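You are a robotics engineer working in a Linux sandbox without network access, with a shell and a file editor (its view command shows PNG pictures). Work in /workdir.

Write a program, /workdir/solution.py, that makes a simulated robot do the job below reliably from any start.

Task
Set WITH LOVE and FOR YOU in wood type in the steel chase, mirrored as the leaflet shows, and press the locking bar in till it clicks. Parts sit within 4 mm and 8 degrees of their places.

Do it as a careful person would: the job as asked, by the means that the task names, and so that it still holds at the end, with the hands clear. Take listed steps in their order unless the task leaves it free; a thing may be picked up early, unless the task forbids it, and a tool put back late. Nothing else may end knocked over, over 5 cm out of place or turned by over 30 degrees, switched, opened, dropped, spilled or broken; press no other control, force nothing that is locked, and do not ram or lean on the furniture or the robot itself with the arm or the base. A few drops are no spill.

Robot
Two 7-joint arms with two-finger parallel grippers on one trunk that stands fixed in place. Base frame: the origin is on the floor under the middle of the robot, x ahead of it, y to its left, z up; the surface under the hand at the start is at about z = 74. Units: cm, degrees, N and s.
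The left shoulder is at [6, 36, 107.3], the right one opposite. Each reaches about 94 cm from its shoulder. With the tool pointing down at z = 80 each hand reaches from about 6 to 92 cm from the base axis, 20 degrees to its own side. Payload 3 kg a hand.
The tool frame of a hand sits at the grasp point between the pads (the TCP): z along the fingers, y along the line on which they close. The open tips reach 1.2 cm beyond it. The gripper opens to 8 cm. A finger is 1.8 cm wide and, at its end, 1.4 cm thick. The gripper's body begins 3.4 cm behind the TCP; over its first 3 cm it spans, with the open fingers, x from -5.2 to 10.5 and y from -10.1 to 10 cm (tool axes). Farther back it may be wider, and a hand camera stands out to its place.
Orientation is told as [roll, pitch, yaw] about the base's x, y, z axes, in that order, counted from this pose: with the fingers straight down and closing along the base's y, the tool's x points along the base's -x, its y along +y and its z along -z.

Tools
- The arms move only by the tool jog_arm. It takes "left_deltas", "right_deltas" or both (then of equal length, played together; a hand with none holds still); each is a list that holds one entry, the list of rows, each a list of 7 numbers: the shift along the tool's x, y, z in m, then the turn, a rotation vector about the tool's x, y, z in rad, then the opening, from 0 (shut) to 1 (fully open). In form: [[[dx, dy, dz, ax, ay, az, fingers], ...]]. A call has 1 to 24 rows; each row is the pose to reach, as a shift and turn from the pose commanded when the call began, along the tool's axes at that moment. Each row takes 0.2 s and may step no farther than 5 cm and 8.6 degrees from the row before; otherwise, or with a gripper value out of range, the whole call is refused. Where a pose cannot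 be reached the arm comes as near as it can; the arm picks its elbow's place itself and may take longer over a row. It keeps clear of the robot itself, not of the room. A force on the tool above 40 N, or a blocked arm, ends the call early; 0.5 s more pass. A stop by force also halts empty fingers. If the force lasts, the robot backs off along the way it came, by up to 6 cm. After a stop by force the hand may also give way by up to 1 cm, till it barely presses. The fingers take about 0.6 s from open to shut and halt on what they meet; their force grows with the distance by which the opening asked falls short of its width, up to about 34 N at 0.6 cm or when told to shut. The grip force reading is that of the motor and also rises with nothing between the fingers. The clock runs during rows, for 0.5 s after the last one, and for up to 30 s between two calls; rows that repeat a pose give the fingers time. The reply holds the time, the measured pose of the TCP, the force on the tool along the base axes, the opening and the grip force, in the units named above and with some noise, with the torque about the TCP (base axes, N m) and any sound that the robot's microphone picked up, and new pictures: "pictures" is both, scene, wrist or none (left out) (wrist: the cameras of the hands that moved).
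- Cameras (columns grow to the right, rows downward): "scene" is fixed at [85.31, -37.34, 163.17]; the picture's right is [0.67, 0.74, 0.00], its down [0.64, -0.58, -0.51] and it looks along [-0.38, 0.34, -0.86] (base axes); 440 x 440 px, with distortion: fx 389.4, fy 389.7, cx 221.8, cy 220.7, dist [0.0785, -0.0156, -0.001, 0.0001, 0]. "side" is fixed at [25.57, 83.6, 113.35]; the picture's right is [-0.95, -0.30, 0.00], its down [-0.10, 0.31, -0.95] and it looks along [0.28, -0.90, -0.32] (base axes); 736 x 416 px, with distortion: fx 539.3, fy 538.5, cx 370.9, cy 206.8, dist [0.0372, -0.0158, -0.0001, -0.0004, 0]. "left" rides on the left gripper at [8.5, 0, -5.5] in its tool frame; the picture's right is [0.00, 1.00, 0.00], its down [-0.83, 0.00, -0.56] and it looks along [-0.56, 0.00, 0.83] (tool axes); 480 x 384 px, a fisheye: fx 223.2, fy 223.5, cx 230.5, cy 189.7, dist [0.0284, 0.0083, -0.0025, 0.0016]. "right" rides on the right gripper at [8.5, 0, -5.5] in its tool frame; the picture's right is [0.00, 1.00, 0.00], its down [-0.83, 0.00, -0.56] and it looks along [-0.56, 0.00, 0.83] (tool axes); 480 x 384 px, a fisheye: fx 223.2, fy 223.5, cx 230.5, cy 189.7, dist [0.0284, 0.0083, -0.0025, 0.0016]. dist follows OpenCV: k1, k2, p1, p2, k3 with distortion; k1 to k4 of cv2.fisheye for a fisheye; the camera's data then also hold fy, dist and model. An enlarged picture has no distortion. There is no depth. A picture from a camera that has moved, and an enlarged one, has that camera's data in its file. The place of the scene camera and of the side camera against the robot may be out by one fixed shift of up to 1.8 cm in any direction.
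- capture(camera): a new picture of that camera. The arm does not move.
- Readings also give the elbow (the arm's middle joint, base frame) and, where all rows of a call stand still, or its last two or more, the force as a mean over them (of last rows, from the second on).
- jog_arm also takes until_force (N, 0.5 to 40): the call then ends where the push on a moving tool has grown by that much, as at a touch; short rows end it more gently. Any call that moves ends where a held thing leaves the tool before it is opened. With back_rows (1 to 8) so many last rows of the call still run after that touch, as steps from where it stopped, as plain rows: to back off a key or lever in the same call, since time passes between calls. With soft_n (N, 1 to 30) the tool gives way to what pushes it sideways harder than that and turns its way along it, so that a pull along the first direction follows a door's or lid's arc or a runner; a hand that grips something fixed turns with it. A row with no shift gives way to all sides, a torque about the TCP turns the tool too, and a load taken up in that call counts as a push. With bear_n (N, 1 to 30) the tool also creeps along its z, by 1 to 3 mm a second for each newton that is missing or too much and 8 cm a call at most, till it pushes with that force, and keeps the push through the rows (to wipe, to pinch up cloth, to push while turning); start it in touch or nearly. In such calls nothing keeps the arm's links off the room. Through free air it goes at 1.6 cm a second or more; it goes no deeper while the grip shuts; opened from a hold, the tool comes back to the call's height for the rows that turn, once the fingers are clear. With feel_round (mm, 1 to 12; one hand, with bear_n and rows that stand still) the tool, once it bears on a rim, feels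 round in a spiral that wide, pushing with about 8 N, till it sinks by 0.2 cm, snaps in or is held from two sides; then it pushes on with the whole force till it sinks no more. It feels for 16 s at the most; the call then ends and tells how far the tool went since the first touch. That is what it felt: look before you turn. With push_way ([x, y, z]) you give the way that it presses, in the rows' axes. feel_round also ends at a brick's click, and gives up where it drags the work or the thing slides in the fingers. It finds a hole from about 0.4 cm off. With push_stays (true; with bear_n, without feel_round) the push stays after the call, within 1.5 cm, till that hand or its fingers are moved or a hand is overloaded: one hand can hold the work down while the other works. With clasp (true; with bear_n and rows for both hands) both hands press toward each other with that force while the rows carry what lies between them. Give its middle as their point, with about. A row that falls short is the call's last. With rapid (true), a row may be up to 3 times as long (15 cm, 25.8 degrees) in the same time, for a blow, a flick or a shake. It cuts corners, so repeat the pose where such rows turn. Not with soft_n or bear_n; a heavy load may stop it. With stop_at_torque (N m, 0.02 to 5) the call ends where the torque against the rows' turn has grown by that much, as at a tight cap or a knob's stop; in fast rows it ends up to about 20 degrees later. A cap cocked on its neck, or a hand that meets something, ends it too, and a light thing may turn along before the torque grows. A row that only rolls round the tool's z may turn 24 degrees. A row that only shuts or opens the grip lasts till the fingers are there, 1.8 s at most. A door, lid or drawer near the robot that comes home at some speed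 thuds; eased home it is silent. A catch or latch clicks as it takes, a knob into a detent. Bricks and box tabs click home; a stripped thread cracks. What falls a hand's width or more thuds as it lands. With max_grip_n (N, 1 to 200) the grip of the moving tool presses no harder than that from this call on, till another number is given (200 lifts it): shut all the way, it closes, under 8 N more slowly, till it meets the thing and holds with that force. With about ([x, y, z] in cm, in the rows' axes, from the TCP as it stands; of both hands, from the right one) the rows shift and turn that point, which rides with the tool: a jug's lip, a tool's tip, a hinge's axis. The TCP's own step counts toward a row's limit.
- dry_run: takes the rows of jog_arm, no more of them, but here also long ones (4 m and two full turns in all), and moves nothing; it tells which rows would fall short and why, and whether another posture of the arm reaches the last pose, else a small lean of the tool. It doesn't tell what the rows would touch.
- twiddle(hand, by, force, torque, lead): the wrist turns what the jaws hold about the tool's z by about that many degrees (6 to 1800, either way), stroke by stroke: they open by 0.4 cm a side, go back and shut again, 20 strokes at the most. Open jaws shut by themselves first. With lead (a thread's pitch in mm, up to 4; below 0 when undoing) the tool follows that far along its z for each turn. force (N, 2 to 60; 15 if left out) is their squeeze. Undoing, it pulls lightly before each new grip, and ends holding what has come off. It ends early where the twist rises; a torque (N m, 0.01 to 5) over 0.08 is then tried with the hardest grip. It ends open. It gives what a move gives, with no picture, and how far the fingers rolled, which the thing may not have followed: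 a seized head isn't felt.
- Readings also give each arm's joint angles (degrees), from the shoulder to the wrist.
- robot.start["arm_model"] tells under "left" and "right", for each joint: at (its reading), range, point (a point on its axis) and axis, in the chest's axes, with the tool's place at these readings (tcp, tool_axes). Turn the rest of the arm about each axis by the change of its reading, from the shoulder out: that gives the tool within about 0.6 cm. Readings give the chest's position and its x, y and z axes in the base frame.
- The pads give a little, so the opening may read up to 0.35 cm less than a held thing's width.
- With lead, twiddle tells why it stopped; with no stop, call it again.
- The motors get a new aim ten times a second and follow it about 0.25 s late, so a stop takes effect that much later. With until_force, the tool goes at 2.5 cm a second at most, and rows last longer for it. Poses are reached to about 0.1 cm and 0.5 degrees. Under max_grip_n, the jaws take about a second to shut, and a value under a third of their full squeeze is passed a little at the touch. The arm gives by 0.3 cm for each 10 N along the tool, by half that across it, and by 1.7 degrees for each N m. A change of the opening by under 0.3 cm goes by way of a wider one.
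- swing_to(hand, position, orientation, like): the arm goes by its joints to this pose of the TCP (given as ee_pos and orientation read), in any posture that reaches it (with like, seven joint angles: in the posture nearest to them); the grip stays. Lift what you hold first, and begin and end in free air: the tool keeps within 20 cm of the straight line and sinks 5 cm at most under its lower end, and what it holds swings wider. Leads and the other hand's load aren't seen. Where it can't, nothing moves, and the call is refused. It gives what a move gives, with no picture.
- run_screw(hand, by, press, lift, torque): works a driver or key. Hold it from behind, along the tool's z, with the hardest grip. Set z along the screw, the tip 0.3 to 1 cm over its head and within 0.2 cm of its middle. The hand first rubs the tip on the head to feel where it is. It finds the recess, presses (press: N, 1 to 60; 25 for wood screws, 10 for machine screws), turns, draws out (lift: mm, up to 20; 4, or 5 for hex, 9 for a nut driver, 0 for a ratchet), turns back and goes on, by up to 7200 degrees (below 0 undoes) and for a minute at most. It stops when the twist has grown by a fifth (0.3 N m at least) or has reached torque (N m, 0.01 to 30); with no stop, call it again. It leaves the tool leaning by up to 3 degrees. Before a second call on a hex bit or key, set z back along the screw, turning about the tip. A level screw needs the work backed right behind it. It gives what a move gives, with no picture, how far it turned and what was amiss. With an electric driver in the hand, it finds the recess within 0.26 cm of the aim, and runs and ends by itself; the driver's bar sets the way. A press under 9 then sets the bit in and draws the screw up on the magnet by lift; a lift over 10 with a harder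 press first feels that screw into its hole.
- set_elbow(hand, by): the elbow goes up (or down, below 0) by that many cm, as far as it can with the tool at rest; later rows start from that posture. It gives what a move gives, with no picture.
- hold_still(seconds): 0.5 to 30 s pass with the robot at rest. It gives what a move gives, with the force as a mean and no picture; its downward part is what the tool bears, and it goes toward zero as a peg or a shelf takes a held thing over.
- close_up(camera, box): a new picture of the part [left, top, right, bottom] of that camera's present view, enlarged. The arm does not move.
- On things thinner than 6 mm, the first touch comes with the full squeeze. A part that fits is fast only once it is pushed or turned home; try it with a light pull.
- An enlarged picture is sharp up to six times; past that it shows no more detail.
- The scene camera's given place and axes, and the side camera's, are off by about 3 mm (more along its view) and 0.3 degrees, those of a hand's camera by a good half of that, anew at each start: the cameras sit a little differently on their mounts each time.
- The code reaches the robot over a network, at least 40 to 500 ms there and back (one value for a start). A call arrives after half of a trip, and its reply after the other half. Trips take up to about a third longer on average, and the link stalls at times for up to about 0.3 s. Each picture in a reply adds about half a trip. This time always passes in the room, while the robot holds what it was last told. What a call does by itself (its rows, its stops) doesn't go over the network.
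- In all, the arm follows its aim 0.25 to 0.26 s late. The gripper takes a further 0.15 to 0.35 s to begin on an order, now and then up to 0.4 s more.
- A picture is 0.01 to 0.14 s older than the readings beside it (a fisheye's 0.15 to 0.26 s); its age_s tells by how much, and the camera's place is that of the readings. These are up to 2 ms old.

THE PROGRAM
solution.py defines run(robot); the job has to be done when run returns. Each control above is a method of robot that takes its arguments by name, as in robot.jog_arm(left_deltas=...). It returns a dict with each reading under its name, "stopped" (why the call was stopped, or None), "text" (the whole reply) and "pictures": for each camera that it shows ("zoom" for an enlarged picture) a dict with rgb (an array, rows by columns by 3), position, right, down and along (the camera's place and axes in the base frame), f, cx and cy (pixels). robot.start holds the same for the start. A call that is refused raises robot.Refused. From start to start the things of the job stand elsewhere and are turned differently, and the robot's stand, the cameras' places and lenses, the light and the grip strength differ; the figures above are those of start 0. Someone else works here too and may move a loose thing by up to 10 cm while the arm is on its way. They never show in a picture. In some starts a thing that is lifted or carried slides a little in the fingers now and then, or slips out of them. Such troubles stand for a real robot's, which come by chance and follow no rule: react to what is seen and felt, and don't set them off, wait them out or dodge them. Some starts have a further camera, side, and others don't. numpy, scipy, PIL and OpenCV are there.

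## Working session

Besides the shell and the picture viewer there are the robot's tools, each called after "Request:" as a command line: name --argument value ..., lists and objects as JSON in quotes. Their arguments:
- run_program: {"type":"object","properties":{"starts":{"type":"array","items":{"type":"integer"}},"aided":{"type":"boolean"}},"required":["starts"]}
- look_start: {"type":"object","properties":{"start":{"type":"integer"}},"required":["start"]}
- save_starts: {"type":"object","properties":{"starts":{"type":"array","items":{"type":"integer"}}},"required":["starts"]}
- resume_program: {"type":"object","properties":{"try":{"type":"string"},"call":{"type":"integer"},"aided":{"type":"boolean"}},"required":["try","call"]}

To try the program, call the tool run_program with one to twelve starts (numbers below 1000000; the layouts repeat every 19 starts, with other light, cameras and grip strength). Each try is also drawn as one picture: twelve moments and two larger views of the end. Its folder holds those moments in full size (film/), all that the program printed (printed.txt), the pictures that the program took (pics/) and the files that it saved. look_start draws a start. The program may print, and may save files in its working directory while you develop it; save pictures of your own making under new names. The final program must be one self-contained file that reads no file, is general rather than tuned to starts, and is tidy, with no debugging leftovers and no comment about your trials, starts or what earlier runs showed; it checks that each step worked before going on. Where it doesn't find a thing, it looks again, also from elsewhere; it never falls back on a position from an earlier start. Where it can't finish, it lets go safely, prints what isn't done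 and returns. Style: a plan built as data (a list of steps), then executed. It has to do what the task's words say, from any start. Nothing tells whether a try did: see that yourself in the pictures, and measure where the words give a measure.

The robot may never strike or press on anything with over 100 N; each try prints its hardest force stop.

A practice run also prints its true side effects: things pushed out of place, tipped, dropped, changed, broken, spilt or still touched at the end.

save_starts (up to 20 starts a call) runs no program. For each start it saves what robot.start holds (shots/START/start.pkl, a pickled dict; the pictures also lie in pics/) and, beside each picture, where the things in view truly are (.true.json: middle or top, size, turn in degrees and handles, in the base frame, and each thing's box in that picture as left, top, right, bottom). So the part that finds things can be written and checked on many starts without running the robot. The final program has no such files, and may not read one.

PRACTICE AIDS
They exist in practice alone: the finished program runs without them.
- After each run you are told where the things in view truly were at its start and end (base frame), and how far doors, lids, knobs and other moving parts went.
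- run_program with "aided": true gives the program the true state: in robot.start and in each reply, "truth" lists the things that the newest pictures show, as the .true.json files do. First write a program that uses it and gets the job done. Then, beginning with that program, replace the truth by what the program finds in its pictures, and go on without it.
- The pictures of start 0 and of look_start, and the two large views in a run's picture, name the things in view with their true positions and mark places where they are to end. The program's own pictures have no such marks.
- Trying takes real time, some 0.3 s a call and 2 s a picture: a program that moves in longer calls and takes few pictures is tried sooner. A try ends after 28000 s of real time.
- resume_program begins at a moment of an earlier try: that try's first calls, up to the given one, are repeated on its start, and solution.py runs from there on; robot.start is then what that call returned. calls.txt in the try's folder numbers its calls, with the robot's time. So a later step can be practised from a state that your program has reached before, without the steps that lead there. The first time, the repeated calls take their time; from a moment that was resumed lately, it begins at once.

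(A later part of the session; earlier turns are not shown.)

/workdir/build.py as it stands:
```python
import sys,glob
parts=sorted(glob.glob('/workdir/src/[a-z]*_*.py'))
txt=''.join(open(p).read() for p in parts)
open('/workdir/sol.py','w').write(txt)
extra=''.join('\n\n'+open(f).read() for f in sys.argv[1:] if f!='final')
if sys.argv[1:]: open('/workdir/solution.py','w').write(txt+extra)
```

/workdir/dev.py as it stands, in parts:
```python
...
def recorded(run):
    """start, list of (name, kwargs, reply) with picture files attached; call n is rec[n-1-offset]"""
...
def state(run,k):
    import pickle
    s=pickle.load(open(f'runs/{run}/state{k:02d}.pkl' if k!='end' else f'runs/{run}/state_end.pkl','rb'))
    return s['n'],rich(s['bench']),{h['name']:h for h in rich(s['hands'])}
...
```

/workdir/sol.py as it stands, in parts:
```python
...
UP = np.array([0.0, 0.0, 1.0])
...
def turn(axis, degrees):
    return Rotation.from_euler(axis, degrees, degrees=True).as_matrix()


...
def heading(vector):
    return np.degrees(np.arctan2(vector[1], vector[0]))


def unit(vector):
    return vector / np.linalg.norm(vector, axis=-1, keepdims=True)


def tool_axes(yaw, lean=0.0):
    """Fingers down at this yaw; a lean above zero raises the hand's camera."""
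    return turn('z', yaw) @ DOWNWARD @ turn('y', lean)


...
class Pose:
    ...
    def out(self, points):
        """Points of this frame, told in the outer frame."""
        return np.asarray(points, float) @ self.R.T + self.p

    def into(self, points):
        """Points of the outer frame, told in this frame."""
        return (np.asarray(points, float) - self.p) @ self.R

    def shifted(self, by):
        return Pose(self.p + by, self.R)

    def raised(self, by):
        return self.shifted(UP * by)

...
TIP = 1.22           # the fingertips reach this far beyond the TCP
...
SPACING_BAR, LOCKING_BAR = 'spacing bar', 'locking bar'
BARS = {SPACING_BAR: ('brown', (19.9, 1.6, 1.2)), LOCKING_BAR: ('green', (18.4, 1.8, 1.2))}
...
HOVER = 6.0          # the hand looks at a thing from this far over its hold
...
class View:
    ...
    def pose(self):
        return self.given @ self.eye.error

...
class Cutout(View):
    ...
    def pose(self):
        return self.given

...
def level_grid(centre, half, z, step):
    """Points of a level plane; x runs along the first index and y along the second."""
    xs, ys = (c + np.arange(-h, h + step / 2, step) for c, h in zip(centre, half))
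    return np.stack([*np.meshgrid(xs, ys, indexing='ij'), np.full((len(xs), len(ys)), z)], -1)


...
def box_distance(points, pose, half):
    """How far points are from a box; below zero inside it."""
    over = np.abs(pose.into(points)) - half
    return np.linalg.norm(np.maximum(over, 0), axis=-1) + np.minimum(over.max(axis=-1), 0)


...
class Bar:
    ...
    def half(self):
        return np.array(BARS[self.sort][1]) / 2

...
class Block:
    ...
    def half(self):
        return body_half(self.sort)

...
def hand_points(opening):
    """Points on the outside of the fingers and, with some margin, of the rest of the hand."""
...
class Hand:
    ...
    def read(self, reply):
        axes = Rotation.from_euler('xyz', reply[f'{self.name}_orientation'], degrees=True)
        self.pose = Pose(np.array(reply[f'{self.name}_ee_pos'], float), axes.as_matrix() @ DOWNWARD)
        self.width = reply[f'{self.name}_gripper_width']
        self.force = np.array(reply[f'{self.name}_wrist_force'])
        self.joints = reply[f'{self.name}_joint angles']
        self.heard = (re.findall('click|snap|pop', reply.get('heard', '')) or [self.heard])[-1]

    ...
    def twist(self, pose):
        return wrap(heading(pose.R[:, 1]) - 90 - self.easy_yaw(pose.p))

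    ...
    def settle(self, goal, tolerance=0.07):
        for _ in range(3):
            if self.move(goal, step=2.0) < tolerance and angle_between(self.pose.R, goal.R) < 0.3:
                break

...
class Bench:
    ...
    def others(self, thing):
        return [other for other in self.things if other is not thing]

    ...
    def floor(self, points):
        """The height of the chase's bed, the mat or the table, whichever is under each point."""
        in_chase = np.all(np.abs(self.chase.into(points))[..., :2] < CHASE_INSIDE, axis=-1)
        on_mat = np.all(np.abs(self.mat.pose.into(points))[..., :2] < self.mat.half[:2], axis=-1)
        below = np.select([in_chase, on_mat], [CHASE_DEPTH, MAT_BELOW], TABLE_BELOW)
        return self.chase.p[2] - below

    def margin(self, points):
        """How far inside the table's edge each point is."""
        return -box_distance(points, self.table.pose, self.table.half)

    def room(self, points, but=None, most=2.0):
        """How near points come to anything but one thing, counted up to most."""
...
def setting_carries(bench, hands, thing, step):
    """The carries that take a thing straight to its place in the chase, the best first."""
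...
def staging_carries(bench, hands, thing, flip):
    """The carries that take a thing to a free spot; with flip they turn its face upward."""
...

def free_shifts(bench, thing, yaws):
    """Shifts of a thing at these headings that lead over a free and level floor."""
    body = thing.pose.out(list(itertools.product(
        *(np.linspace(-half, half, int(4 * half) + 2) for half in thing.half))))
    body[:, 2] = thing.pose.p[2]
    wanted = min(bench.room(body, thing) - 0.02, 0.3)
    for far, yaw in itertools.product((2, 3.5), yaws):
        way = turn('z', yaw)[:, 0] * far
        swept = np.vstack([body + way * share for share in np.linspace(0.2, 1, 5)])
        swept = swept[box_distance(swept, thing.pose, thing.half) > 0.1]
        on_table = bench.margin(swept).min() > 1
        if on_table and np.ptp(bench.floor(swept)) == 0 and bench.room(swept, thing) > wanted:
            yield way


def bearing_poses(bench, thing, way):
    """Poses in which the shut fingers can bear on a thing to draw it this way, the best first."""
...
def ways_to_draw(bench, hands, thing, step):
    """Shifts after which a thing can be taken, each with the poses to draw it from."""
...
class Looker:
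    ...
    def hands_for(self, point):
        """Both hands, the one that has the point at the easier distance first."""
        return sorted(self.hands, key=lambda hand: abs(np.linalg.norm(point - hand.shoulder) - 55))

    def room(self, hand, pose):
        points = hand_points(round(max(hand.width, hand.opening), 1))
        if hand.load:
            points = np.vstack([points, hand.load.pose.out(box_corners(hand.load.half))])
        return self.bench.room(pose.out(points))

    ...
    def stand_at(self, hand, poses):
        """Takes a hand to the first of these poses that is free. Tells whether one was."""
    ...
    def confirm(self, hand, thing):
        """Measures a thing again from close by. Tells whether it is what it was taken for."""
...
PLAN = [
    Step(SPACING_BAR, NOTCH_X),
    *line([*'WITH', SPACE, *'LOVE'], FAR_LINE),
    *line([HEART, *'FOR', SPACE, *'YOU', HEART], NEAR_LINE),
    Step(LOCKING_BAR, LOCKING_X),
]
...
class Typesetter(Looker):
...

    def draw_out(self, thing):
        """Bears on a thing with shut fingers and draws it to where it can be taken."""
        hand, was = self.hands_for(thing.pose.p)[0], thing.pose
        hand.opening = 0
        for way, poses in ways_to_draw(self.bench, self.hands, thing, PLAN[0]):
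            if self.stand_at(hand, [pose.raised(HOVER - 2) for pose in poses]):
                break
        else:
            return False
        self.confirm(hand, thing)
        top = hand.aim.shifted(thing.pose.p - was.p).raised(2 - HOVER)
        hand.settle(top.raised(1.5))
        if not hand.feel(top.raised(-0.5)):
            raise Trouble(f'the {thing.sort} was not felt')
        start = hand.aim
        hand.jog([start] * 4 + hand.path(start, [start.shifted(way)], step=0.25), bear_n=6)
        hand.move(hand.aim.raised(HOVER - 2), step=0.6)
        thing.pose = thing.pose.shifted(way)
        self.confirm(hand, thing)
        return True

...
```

Request:
run_program --starts '[319,320,321,322,323,324,325,326,327,328,329,330]'

```text
start 319: the program ran to its end; ended at 2002 s after 1197 calls; force stops 0; side effects: none; picture: runs/030_start319/film.png
truly, at the start (base frame, cm): spacing bar middle [41.9, -11.2, 75.5], turned -89.0 degrees; letter w block middle [60.1, 22.1, 76.1], turned -45.0 degrees; letter i block middle [64.9, -16.5, 74.6], turned -49.0 degrees; letter t block middle [55.5, -38.3, 75.0], turned 104.0 degrees; letter h block middle [43.4, 23.3, 76.1], turned -24.0 degrees; space block middle [39.2, -26.5, 75.9], turned 125.0 degrees; letter l block middle [45.4, -40.9, 75.2], turned 9.0 degrees; letter o block middle [65.4, 12.3, 75.2], turned -118.0 degrees; letter v block middle [31.6, -18.8, 75.2], turned -65.0 degrees; letter e block middle [44.9, 12.6, 76.1], turned 8.0 degrees; heart block middle [36.3, -39.8, 75.2], turned -140.0 degrees; letter f block middle [74.5, -30.6, 75.2], turned 78.0 degrees; letter o block middle [39.7, 31.6, 75.2], turned -90.0 degrees; letter r block middle [54.3, 11.5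, 76.1], turned 68.0 degrees; space block middle [39.2, -32.7, 75.9], turned 59.0 degrees; letter y block middle [44.3, 31.3, 75.2], turned -171.0 degrees
truly, at the end (base frame, cm): spacing bar middle [52.3, -4.6, 75.8], turned -90.0 degrees; letter w block middle [54.3, -12.2, 76.4], turned -90.0 degrees; letter i block middle [54.3, -9.9, 76.4], turned 90.0 degrees; letter t block middle [54.3, -8.2, 76.4], turned -90.0 degrees; letter h block middle [54.3, -6.1, 76.4], turned -90.0 degrees; space block middle [54.3, -4.3, 76.2], turned -90.0 degrees; letter l block middle [54.3, -2.6, 76.4], turned -90.0 degrees; letter o block middle [50.2, -0.9, 76.4], turned -90.0 degrees; letter v block middle [54.3, 1.7, 76.4], turned -90.0 degrees; letter e block middle [54.3, 3.8, 76.4], turned -90.0 degrees; heart block middle [50.2, 3.7, 76.4], turned -90.0 degrees; letter f block middle [50.1, -10.8, 76.4], turned -90.0 degrees; letter o block middle [50.1, -8.7, 76.4], turned -90.0 degrees; letter r block middle [50.1, -6.6, 76.4], turned -90.0 degrees; space block middle [50.1, -4.8, 76.2], turned 90.0 degrees; letter y block middle [50.1, -3.0, 76.4], turned -90.0 degrees
Trouble: the O slipped out of the fingers.
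Trouble: the U slipped out of the fingers.
Both lines are set and locked.

start 320: the program ran to its end; ended at 1155 s after 964 calls; force stops 0; side effects: none; picture: runs/030_start320/film.png
truly, at the start (base frame, cm): spacing bar middle [40.2, -2.3, 75.5], turned 89.0 degrees; letter w block middle [52.7, -14.5, 76.1], turned 176.0 degrees; letter i block middle [34.8, -19.5, 76.1], turned -96.0 degrees; letter t block middle [34.6, -34.1, 75.2], turned -100.0 degrees; letter h block middle [60.7, 12.4, 75.2], turned -51.0 degrees; space block middle [55.1, -24.5, 75.9], turned 161.0 degrees; letter l block middle [48.7, -28.0, 76.1], turned -132.0 degrees; letter o block middle [57.4, -0.4, 76.1], turned -152.0 degrees; letter v block middle [54.6, -36.0, 75.2], turned -123.0 degrees; letter e block middle [31.5, 26.9, 76.1], turned -68.0 degrees; heart block middle [28.4, -11.1, 75.2], turned -44.0 degrees; letter f block middle [27.4, -16.3, 75.2], turned -152.0 degrees; letter o block middle [40.6, 36.9, 75.2], turned -148.0 degrees; letter r block middle [57.0, 28.3, 76.1], turned -113.0 degrees; space block middle [61.5, -21.7, 75.0], turned 3.0 degrees; letter y block middle [62.7, 26.5, 75.2], turned 48.0 degrees
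truly, at the end (base frame, cm): spacing bar middle [47.3, 0.4, 75.8], turned 90.0 degrees; letter w block middle [49.3, -7.2, 76.4], turned -90.0 degrees; letter i block middle [49.3, -5.0, 76.4], turned -90.0 degrees; letter t block middle [49.3, -3.3, 76.4], turned -90.0 degrees; letter h block middle [49.3, -1.2, 76.4], turned -90.0 degrees; space block middle [49.4, 0.6, 76.2], turned -90.0 degrees; letter l block middle [49.4, 2.3, 76.4], turned -90.0 degrees; letter o block middle [49.4, 4.4, 76.4], turned -90.0 degrees; letter v block middle [49.4, 6.6, 76.4], turned -90.0 degrees; letter e block middle [49.4, 8.8, 76.4], turned -90.0 degrees; heart block middle [45.2, -7.8, 76.4], turned -90.0 degrees; letter f block middle [45.2, -5.8, 76.4], turned -90.0 degrees; letter o block middle [45.1, 4.2, 76.4], turned -90.0 degrees; letter r block middle [45.2, -1.4, 76.4], turned -90.0 degrees; space block middle [45.2, 0.3, 76.2], turned 90.0 degrees; letter y block middle [45.2, 2.1, 76.4], turned -90.0 degrees
Trouble: the heart is not where it was.
Both lines are set and locked.

start 321: the program ran to its end; ended at 1287 s after 1012 calls; force stops 0; side effects: none; picture: runs/030_start321/film.png
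truly, at the start (base frame, cm): spacing bar middle [37.9, 0.5, 75.5], turned -89.0 degrees; letter w block middle [61.0, 3.3, 75.3], turned -110.0 degrees; letter i block middle [26.6, -23.0, 75.2], turned -158.0 degrees; letter t block middle [41.1, -22.8, 76.1], turned -57.0 degrees; letter h block middle [28.1, 9.1, 75.2], turned -65.0 degrees; space block middle [36.5, -33.3, 75.0], turned 44.0 degrees; letter l block middle [28.9, -34.3, 75.2], turned 25.0 degrees; letter o block middle [51.5, 37.9, 75.2], turned -59.0 degrees; letter v block middle [52.3, -27.4, 76.1], turned 37.0 degrees; letter e block middle [32.4, -12.4, 76.1], turned -146.0 degrees; heart block middle [36.3, -19.3, 76.1], turned -126.0 degrees; letter f block middle [26.8, -12.0, 75.2], turned 129.0 degrees; letter o block middle [57.8, 11.3, 76.1], turned -123.0 degrees; letter r block middle [37.9, 28.0, 76.1], turned 36.0 degrees; space block middle [28.1, -0.4, 75.0], turned -99.0 degrees; letter y block middle [54.7, 24.3, 76.1], turned 106.0 degrees
truly, at the end (base frame, cm): spacing bar middle [47.3, 0.5, 75.8], turned -90.0 degrees; letter w block middle [49.4, -7.1, 76.4], turned -90.0 degrees; letter i block middle [49.4, -4.9, 76.4], turned -90.0 degrees; letter t block middle [49.4, -3.2, 76.4], turned -90.0 degrees; letter h block middle [49.4, -1.1, 76.4], turned -90.0 degrees; space block middle [49.4, 0.7, 76.2], turned 90.0 degrees; letter l block middle [49.4, 2.4, 76.4], turned -90.0 degrees; letter o block middle [49.4, 4.4, 76.4], turned -90.0 degrees; letter v block middle [49.4, 6.7, 76.4], turned -90.0 degrees; letter e block middle [49.4, 8.8, 76.4], turned -90.0 degrees; heart block middle [45.1, -7.7, 76.4], turned -90.0 degrees; letter f block middle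 [45.2, -5.7, 76.4], turned -90.0 degrees; letter o block middle [45.2, 4.2, 76.4], turned -90.0 degrees; letter r block middle [45.2, -1.4, 76.4], turned -90.0 degrees; space block middle [45.2, 0.3, 76.2], turned -90.0 degrees; letter y block middle [45.2, 2.1, 76.4], turned -90.0 degrees
Both lines are set and locked.

start 322: the program ran to its end; ended at 1347 s after 1058 calls; force stops 0; side effects: none; picture: runs/030_start322/film.png
truly, at the start (base frame, cm): spacing bar middle [49.5, 15.9, 75.5], turned -6.0 degrees; letter w block middle [48.8, 26.1, 76.1], turned -92.0 degrees; letter i block middle [38.7, -14.9, 76.1], turned 164.0 degrees; letter t block middle [65.2, -12.4, 75.2], turned -119.0 degrees; letter h block middle [51.3, 37.0, 75.2], turned -16.0 degrees; space block middle [31.8, -2.3, 75.0], turned 119.0 degrees; letter l block middle [49.7, -28.3, 76.1], turned -31.0 degrees; letter o block middle [31.6, 26.9, 75.2], turned 162.0 degrees; letter v block middle [48.5, -35.9, 75.2], turned 85.0 degrees; letter e block middle [33.4, 21.4, 75.2], turned -27.0 degrees; heart block middle [47.1, -23.2, 76.1], turned -106.0 degrees; letter f block middle [62.6, -35.5, 75.2], turned -60.0 degrees; letter o block middle [65.9, 16.6, 75.2], turned -96.0 degrees; letter r block middle [66.4, 25.3, 75.2], turned 34.0 degrees; space block middle [36.8, -30.2, 75.9], turned -143.0 degrees; letter y block middle [33.5, 15.5, 75.2], turned -110.0 degrees
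truly, at the end (base frame, cm): spacing bar middle [52.2, 0.5, 75.8], turned 90.0 degrees; letter w block middle [54.3, -7.2, 76.4], turned -90.0 degrees; letter i block middle [54.3, -4.9, 76.4], turned -90.0 degrees; letter t block middle [54.3, -3.3, 76.4], turned -90.0 degrees; letter h block middle [54.3, -1.2, 76.4], turned -90.0 degrees; space block middle [50.1, 0.3, 76.2], turned -90.0 degrees; letter l block middle [54.3, 2.3, 76.4], turned -90.0 degrees; letter o block middle [50.1, -3.6, 76.4], turned 90.0 degrees; letter v block middle [54.3, 6.6, 76.4], turned -90.0 degrees; letter e block middle [54.3, 8.8, 76.4], turned -90.0 degrees; heart block middle [50.1, 8.8, 76.4], turned -90.0 degrees; letter f block middle [50.2, -5.7, 76.4], turned -90.0 degrees; letter o block middle [50.1, 4.2, 76.4], turned -90.0 degrees; letter r block middle [50.1, -1.5, 76.4], turned -90.0 degrees; space block middle [54.3, 0.6, 76.2], turned -90.0 degrees; letter y block middle [50.1, 2.0, 76.4], turned -90.0 degrees
Trouble: the H is not where it was.
Both lines are set and locked.

start 323: the program ran to its end; ended at 1761 s after 1190 calls; force stops 0; side effects: none; picture: runs/030_start323/film.png
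truly, at the start (base frame, cm): spacing bar middle [52.9, 0.5, 75.5], turned -89.0 degrees; letter w block middle [58.0, 15.4, 76.1], turned -18.0 degrees; letter i block middle [75.6, 1.2, 74.6], turned 73.0 degrees; letter t block middle [63.9, -36.2, 75.2], turned 170.0 degrees; letter h block middle [43.9, 12.5, 75.6], turned 82.0 degrees; space block middle [64.5, -32.9, 74.7], turned -150.0 degrees; letter l block middle [45.6, -15.3, 76.1], turned 113.0 degrees; letter o block middle [51.9, 36.3, 75.2], turned -180.0 degrees; letter v block middle [53.3, -32.3, 75.2], turned 10.0 degrees; letter e block middle [41.8, -2.9, 75.2], turned -118.0 degrees; heart block middle [69.9, -21.0, 76.1], turned -51.0 degrees; letter f block middle [41.5, -10.6, 75.2], turned 56.0 degrees; letter o block middle [61.5, 26.7, 76.1], turned 82.0 degrees; letter r block middle [43.2, 24.6, 75.2], turned -40.0 degrees; space block middle [75.7, -1.7, 75.0], turned 177.0 degrees; letter y block middle [41.7, 7.1, 75.2], turned -62.0 degrees
truly, at the end (base frame, cm): spacing bar middle [62.3, 0.5, 75.8], turned -90.0 degrees; letter w block middle [64.4, -7.1, 76.4], turned -90.0 degrees; letter i block middle [64.4, -4.9, 76.4], turned 90.0 degrees; letter t block middle [64.4, -3.2, 76.4], turned -90.0 degrees; letter h block middle [64.4, -1.1, 76.4], turned -90.0 degrees; space block middle [60.2, 0.3, 76.2], turned -90.0 degrees; letter l block middle [64.4, 2.4, 76.4], turned -90.0 degrees; letter o block middle [60.2, -3.6, 76.4], turned -90.0 degrees; letter v block middle [64.4, 6.7, 76.4], turned -90.0 degrees; letter e block middle [64.4, 8.9, 76.4], turned -90.0 degrees; heart block middle [60.2, -7.7, 76.4], turned -90.0 degrees; letter f block middle [60.1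, -5.7, 76.4], turned -90.0 degrees; letter o block middle [64.4, 4.5, 76.4], turned 90.0 degrees; letter r block middle [60.2, -1.5, 76.4], turned -90.0 degrees; space block middle [64.4, 0.7, 76.2], turned 90.0 degrees; letter y block middle [60.1, 2.0, 76.4], turned -90.0 degrees
Both lines are set and locked.

start 324: the program ran to its end; ended at 1410 s after 1084 calls; force stops 0; side effects: none; picture: runs/030_start324/film.png
truly, at the start (base frame, cm): spacing bar middle [27.2, -8.0, 74.6], turned -99.0 degrees; letter w block middle [36.1, 11.8, 76.1], turned 74.0 degrees; letter i block middle [56.7, -33.6, 76.1], turned 173.0 degrees; letter t block middle [51.6, -40.4, 76.1], turned 169.0 degrees; letter h block middle [59.7, -1.6, 75.2], turned -10.0 degrees; space block middle [37.0, -0.8, 75.9], turned 102.0 degrees; letter l block middle [42.0, -45.5, 75.2], turned -70.0 degrees; letter o block middle [53.8, 18.0, 76.1], turned 163.0 degrees; letter v block middle [28.0, -21.8, 75.2], turned -165.0 degrees; letter e block middle [39.5, -12.4, 76.1], turned 147.0 degrees; heart block middle [39.9, -39.4, 76.1], turned 88.0 degrees; letter f block middle [54.4, -29.5, 76.1], turned 72.0 degrees; letter o block middle [61.6, 16.9, 75.2], turned 65.0 degrees; letter r block middle [48.3, 9.4, 76.1], turned 127.0 degrees; space block middle [61.9, -34.7, 75.0], turned -64.0 degrees; letter y block middle [54.3, 8.7, 76.1], turned 83.0 degrees
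truly, at the end (base frame, cm): spacing bar middle [47.2, -9.5, 75.8], turned -90.0 degrees; letter w block middle [49.3, -17.2, 76.4], turned -90.0 degrees; letter i block middle [49.3, -14.9, 76.4], turned -90.0 degrees; letter t block middle [49.3, -13.3, 76.4], turned -90.0 degrees; letter h block middle [49.3, -11.2, 76.4], turned -90.0 degrees; space block middle [49.3, -9.3, 76.2], turned 90.0 degrees; letter l block middle [49.3, -7.7, 76.4], turned -90.0 degrees; letter o block middle [45.2, -13.7, 76.4], turned 90.0 degrees; letter v block middle [49.3, -3.4, 76.4], turned -90.0 degrees; letter e block middle [49.3, -1.3, 76.4], turned -90.0 degrees; heart block middle [45.1, -17.8, 76.4], turned -90.0 degrees; letter f block middle [45.1, -15.8, 76.4], turned -90.0 degrees; letter o block middle [45.1, -5.8, 76.4], turned 89.0 degrees; letter r block middle [45.1, -11.5, 76.4], turned -90.0 degrees; space block middle [45.1, -9.7, 76.2], turned 90.0 degrees; letter y block middle [45.1, -8.0, 76.4], turned -91.0 degrees
Both lines are set and locked.

start 325: the program ran to its end; ended at 1686 s after 1201 calls; force stops 0; side effects: none; picture: runs/030_start325/film.png
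truly, at the start (base frame, cm): spacing bar middle [42.9, -4.5, 75.5], turned -89.0 degrees; letter w block middle [58.6, 23.7, 76.1], turned 118.0 degrees; letter i block middle [32.7, -3.0, 75.2], turned -9.0 degrees; letter t block middle [62.4, -32.8, 76.1], turned 137.0 degrees; letter h block middle [46.2, 27.6, 75.7], turned 43.0 degrees; space block middle [35.7, 10.2, 75.9], turned -6.0 degrees; letter l block middle [38.2, -3.8, 76.1], turned 135.0 degrees; letter o block middle [40.3, 28.9, 75.1], turned -22.0 degrees; letter v block middle [31.6, -23.6, 75.2], turned -22.0 degrees; letter e block middle [32.5, -10.4, 75.3], turned 101.0 degrees; heart block middle [36.6, -20.1, 76.1], turned -45.0 degrees; letter f block middle [33.8, -38.1, 75.2], turned 67.0 degrees; letter o block middle [43.1, -19.3, 76.1], turned -5.0 degrees; letter r block middle [56.5, 33.3, 75.2], turned 119.0 degrees; space block middle [56.0, -35.1, 75.9], turned -115.0 degrees; letter y block middle [49.0, 15.6, 76.1], turned 96.0 degrees
truly, at the end (base frame, cm): spacing bar middle [52.2, -4.5, 75.8], turned -90.0 degrees; letter w block middle [54.3, -12.2, 76.4], turned -90.0 degrees; letter i block middle [54.3, -10.0, 76.4], turned 90.0 degrees; letter t block middle [54.3, -8.3, 76.4], turned -90.0 degrees; letter h block middle [54.3, -6.2, 76.4], turned -90.0 degrees; space block middle [50.1, -4.8, 76.2], turned 90.0 degrees; letter l block middle [54.3, -2.7, 76.4], turned -90.0 degrees; letter o block middle [50.1, -8.7, 76.4], turned 90.0 degrees; letter v block middle [54.3, 1.6, 76.4], turned -90.0 degrees; letter e block middle [54.3, 3.8, 76.4], turned -90.0 degrees; heart block middle [50.1, -12.8, 76.4], turned -90.0 degrees; letter f block middle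 [50.1, -10.8, 76.4], turned -90.0 degrees; letter o block middle [54.3, -0.7, 76.4], turned 90.0 degrees; letter r block middle [50.1, -6.5, 76.4], turned -90.0 degrees; space block middle [54.3, -4.4, 76.2], turned -90.0 degrees; letter y block middle [50.1, -3.0, 76.4], turned -90.0 degrees
Trouble: the I is not where it was.
Both lines are set and locked.

start 326: the program ran to its end; ended at 1250 s after 1001 calls; force stops 0; side effects: none; picture: runs/030_start326/film.png
truly, at the start (base frame, cm): spacing bar middle [37.9, 0.5, 75.5], turned -89.0 degrees; letter w block middle [30.5, -3.9, 76.1], turned -64.0 degrees; letter i block middle [32.8, -22.4, 76.1], turned -38.0 degrees; letter t block middle [62.7, -29.3, 75.2], turned 139.0 degrees; letter h block middle [41.8, 20.3, 76.1], turned -12.0 degrees; space block middle [59.8, 0.8, 75.0], turned -166.0 degrees; letter l block middle [52.2, -35.9, 75.2], turned 117.0 degrees; letter o block middle [27.9, 13.6, 75.2], turned 6.0 degrees; letter v block middle [31.0, -18.0, 76.1], turned -161.0 degrees; letter e block middle [57.8, 8.7, 76.1], turned 88.0 degrees; heart block middle [26.8, -23.2, 75.2], turned -77.0 degrees; letter f block middle [54.6, -22.2, 76.1], turned -50.0 degrees; letter o block middle [47.6, 22.6, 76.1], turned 22.0 degrees; letter r block middle [34.8, 26.9, 76.1], turned 49.0 degrees; space block middle [39.9, -16.4, 75.9], turned -165.0 degrees; letter y block middle [62.3, 28.1, 75.2], turned 145.0 degrees
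truly, at the end (base frame, cm): spacing bar middle [47.2, 0.5, 75.8], turned -90.0 degrees; letter w block middle [49.3, -7.2, 76.4], turned -90.0 degrees; letter i block middle [49.3, -4.9, 76.4], turned -90.0 degrees; letter t block middle [49.3, -3.3, 76.4], turned -90.0 degrees; letter h block middle [49.3, -1.2, 76.4], turned -90.0 degrees; space block middle [45.1, 0.4, 76.2], turned 90.0 degrees; letter l block middle [49.3, 2.4, 76.4], turned -90.0 degrees; letter o block middle [49.3, 4.5, 76.4], turned 90.0 degrees; letter v block middle [49.3, 6.7, 76.4], turned -90.0 degrees; letter e block middle [49.3, 8.8, 76.4], turned -90.0 degrees; heart block middle [45.2, 8.7, 76.4], turned -90.0 degrees; letter f block middle [45.1, -5.7, 76.4], turned -90.0 degrees; letter o block middle [45.1, -3.7, 76.4], turned 90.0 degrees; letter r block middle [45.1, -1.5, 76.4], turned -90.0 degrees; space block middle [49.3, 0.7, 76.2], turned -90.0 degrees; letter y block middle [45.1, 2.1, 76.4], turned -90.0 degrees
Trouble: the O slipped out of the fingers.
Both lines are set and locked.

start 327: the program ran to its end; ended at 670 s after 538 calls; force stops 0; side effects: none; picture: runs/030_start327/film.png
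truly, at the start (base frame, cm): spacing bar middle [39.2, -25.1, 74.6], turned 88.0 degrees; letter w block middle [71.4, 24.6, 75.2], turned -151.0 degrees; letter i block middle [43.0, -32.1, 76.1], turned 109.0 degrees; letter t block middle [64.1, -39.8, 75.2], turned -69.0 degrees; letter h block middle [54.9, 11.6, 76.1], turned 10.0 degrees; space block middle [45.5, 11.6, 75.9], turned 100.0 degrees; letter l block middle [44.6, -42.4, 75.2], turned -54.0 degrees; letter o block middle [44.3, 19.8, 76.1], turned -46.0 degrees; letter v block middle [71.0, -23.0, 75.1], turned 10.0 degrees; letter e block middle [70.2, -2.5, 75.2], turned -67.0 degrees; heart block middle [67.2, -11.5, 76.1], turned 114.0 degrees; letter f block middle [71.0, -31.3, 75.2], turned -72.0 degrees; letter o block middle [44.7, 31.5, 75.2], turned -120.0 degrees; letter r block middle [39.1, 10.7, 75.7], turned -56.0 degrees; space block middle [60.4, -33.9, 75.9], turned -56.0 degrees; letter y block middle [61.6, 29.9, 75.2], turned 142.0 degrees
truly, at the end (base frame, cm): spacing bar middle [39.2, -25.1, 74.6], turned 88.0 degrees; letter w block middle [71.4, 24.6, 75.2], turned -151.0 degrees; letter i block middle [50.7, -32.4, 76.1], turned -110.0 degrees; letter t block middle [64.1, -39.8, 75.2], turned -69.0 degrees; letter h block middle [54.9, 11.6, 76.1], turned 10.0 degrees; space block middle [45.5, 11.6, 75.9], turned 100.0 degrees; letter l block middle [44.6, -42.4, 75.2], turned -54.0 degrees; letter o block middle [44.3, 19.8, 76.1], turned -46.0 degrees; letter v block middle [70.7, -20.1, 75.1], turned 96.0 degrees; letter e block middle [70.2, -2.5, 75.2], turned -67.0 degrees; heart block middle [67.2, -11.5, 76.1], turned 114.0 degrees; letter f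 block middle [71.0, -31.3, 75.2], turned -72.0 degrees; letter o block middle [44.7, 31.5, 75.2], turned -120.0 degrees; letter r block middle [39.1, 10.7, 75.7], turned -56.0 degrees; space block middle [60.4, -33.9, 75.9], turned -56.0 degrees; letter y block middle [61.6, 29.9, 75.2], turned 142.0 degrees
Trouble: there is no way to take hold of the spacing bar.
Trouble: there is no way to take hold of the spacing bar.
Trouble: there is no way to take hold of the spacing bar.
Trouble: there is no way to take hold of the spacing bar.
Trouble: there is no way to take hold of the spacing bar.
Trouble: there is no way to take hold of the spacing bar.
Trouble: there is no way to take hold of the spacing bar.
Not in place: spacing bar, W, I, T, H, space, L, O, V, E, heart, F, O, R, space, Y, O, U, heart, locking bar.

start 328: the program ran to its end; ended at 1398 s after 1071 calls; force stops 0; side effects: none; picture: runs/030_start328/film.png
truly, at the start (base frame, cm): spacing bar middle [52.9, 0.5, 75.5], turned -89.0 degrees; letter w block middle [63.8, 25.0, 76.1], turned -179.0 degrees; letter i block middle [43.7, -35.1, 75.2], turned 35.0 degrees; letter t block middle [59.1, -31.5, 75.7], turned -151.0 degrees; letter h block middle [73.0, 7.8, 76.1], turned -106.0 degrees; space block middle [42.1, -17.2, 75.0], turned -57.0 degrees; letter l block middle [67.8, -15.4, 76.1], turned -15.0 degrees; letter o block middle [72.4, -1.6, 76.1], turned 76.0 degrees; letter v block middle [69.1, -35.0, 75.2], turned 85.0 degrees; letter e block middle [69.9, 26.5, 76.1], turned 153.0 degrees; heart block middle [58.1, -35.9, 75.2], turned 32.0 degrees; letter f block middle [75.3, -27.4, 75.2], turned 12.0 degrees; letter o block middle [55.6,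 17.4, 76.1], turned -137.0 degrees; letter r block middle [68.7, 37.9, 75.2], turned 38.0 degrees; space block middle [74.5, -35.6, 75.0], turned -10.0 degrees; letter y block middle [43.2, 21.0, 75.2], turned -61.0 degrees
truly, at the end (base frame, cm): spacing bar middle [62.3, 0.4, 75.8], turned -90.0 degrees; letter w block middle [64.3, -7.1, 76.4], turned -90.0 degrees; letter i block middle [64.3, -4.9, 76.4], turned 90.0 degrees; letter t block middle [64.3, -3.2, 76.4], turned -90.0 degrees; letter h block middle [64.3, -1.1, 76.4], turned -90.0 degrees; space block middle [64.4, 0.7, 76.2], turned -90.0 degrees; letter l block middle [64.4, 2.4, 76.4], turned -90.0 degrees; letter o block middle [60.2, 4.1, 76.4], turned 90.0 degrees; letter v block middle [64.4, 6.6, 76.4], turned -90.0 degrees; letter e block middle [64.4, 8.7, 76.4], turned -90.0 degrees; heart block middle [60.2, 8.5, 76.4], turned -90.0 degrees; letter f block middle [60.2, -5.7, 76.4], turned -90.0 degrees; letter o block middle [64.4, 4.4, 76.4], turned -90.0 degrees; letter r block middle [60.2, -1.5, 76.4], turned -90.0 degrees; space block middle [60.2, 0.2, 76.2], turned 90.0 degrees; letter y block middle [60.2, 2.0, 76.4], turned -90.0 degrees
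Both lines are set and locked.

start 329: the program ran to its end; ended at 1444 s after 1124 calls; force stops 0; side effects: none; picture: runs/030_start329/film.png
truly, at the start (base frame, cm): spacing bar middle [38.6, -0.3, 75.5], turned 97.0 degrees; letter w block middle [59.7, 14.8, 75.7], turned -152.0 degrees; letter i block middle [28.3, -3.2, 75.2], turned 98.0 degrees; letter t block middle [55.4, -32.1, 75.6], turned -26.0 degrees; letter h block middle [38.9, 18.7, 76.1], turned 20.0 degrees; space block middle [37.9, -28.2, 75.9], turned 114.0 degrees; letter l block middle [28.4, -14.3, 75.2], turned 80.0 degrees; letter o block middle [33.1, 26.8, 76.1], turned -7.0 degrees; letter v block middle [28.4, -20.1, 75.2], turned 43.0 degrees; letter e block middle [57.7, 32.8, 75.6], turned 141.0 degrees; heart block middle [33.1, 15.1, 76.1], turned -60.0 degrees; letter f block middle [39.0, -21.4, 76.1], turned 165.0 degrees; letter o block middle [34.7, 34.3, 75.3], turned -177.0 degrees; letter r block middle [47.0, 38.2, 75.2], turned -76.0 degrees; space block middle [49.5, -35.5, 75.0], turned -4.0 degrees; letter y block middle [27.8, 21.2, 75.2], turned -2.0 degrees
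truly, at the end (base frame, cm): spacing bar middle [47.3, 0.5, 75.8], turned 90.0 degrees; letter w block middle [49.4, -7.2, 76.4], turned -90.0 degrees; letter i block middle [49.4, -4.9, 76.4], turned 90.0 degrees; letter t block middle [49.4, -3.3, 76.4], turned -90.0 degrees; letter h block middle [49.4, -1.2, 76.4], turned -90.0 degrees; space block middle [49.4, 0.6, 76.2], turned -90.0 degrees; letter l block middle [49.4, 2.3, 76.4], turned -90.0 degrees; letter o block middle [49.4, 4.4, 76.4], turned 90.0 degrees; letter v block middle [49.4, 6.6, 76.4], turned -90.0 degrees; letter e block middle [49.4, 8.8, 76.4], turned -90.0 degrees; heart block middle [45.2, -7.7, 76.4], turned -90.0 degrees; letter f block middle [45.2, -5.7, 76.4], turned -90.0 degrees; letter o block middle [45.2, 4.2, 76.4], turned -90.0 degrees; letter r block middle [45.2, -1.5, 76.4], turned -90.0 degrees; space block middle [45.2, 0.3, 76.2], turned 90.0 degrees; letter y block middle [45.2, 2.0, 76.4], turned -90.0 degrees
Trouble: the right arm does not reach where it was sent.
Both lines are set and locked.

start 330: the program ran to its end; ended at 1804 s after 1375 calls; force stops 0; side effects: none; picture: runs/030_start330/film.png
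truly, at the start (base frame, cm): spacing bar middle [52.9, 0.5, 75.5], turned -89.0 degrees; letter w block middle [43.7, 16.0, 75.6], turned 153.0 degrees; letter i block middle [42.9, -24.0, 75.2], turned -77.0 degrees; letter t block middle [75.7, -7.0, 75.0], turned -112.0 degrees; letter h block middle [63.0, 35.1, 75.2], turned 92.0 degrees; space block middle [77.7, -30.5, 75.0], turned -13.0 degrees; letter l block middle [47.1, -18.7, 76.1], turned 130.0 degrees; letter o block middle [47.8, 31.1, 76.1], turned 91.0 degrees; letter v block middle [72.1, -36.3, 75.2], turned -3.0 degrees; letter e block middle [70.9, 26.3, 76.1], turned -72.0 degrees; heart block middle [70.6, 13.9, 76.1], turned -85.0 degrees; letter f block middle [76.1, -0.9, 74.9], turned -15.0 degrees; letter o block middle [54.0, 22.8, 76.1], turned -53.0 degrees; letter r block middle [61.4, 21.2, 76.1], turned -90.0 degrees; space block middle [71.2, -25.4, 75.9], turned 145.0 degrees; letter y block middle [43.9, 25.5, 75.6], turned 120.0 degrees
truly, at the end (base frame, cm): spacing bar middle [62.2, 0.5, 75.8], turned -90.0 degrees; letter w block middle [64.3, -7.1, 76.4], turned -90.0 degrees; letter i block middle [64.3, -4.8, 76.4], turned 90.0 degrees; letter t block middle [64.3, -3.2, 76.4], turned -90.0 degrees; letter h block middle [64.2, -1.1, 76.4], turned -90.0 degrees; space block middle [60.1, 0.3, 76.2], turned 90.0 degrees; letter l block middle [64.2, 2.5, 76.4], turned -90.0 degrees; letter o block middle [60.0, -3.6, 76.4], turned 90.0 degrees; letter v block middle [64.2, 6.8, 76.4], turned -90.0 degrees; letter e block middle [64.2, 8.9, 76.4], turned -90.0 degrees; heart block middle [60.1, -7.7, 76.4], turned -90.0 degrees; letter f block middle [60.1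, -5.7, 76.4], turned -90.0 degrees; letter o block middle [64.2, 4.6, 76.4], turned -90.0 degrees; letter r block middle [60.1, -1.5, 76.4], turned -90.0 degrees; space block middle [64.2, 0.8, 76.2], turned -90.0 degrees; letter y block middle [60.1, 2.0, 76.4], turned -90.0 degrees
Trouble: the spacing bar slipped out of the fingers.
Trouble: the heart has slid in the fingers.
Both lines are set and locked.
```

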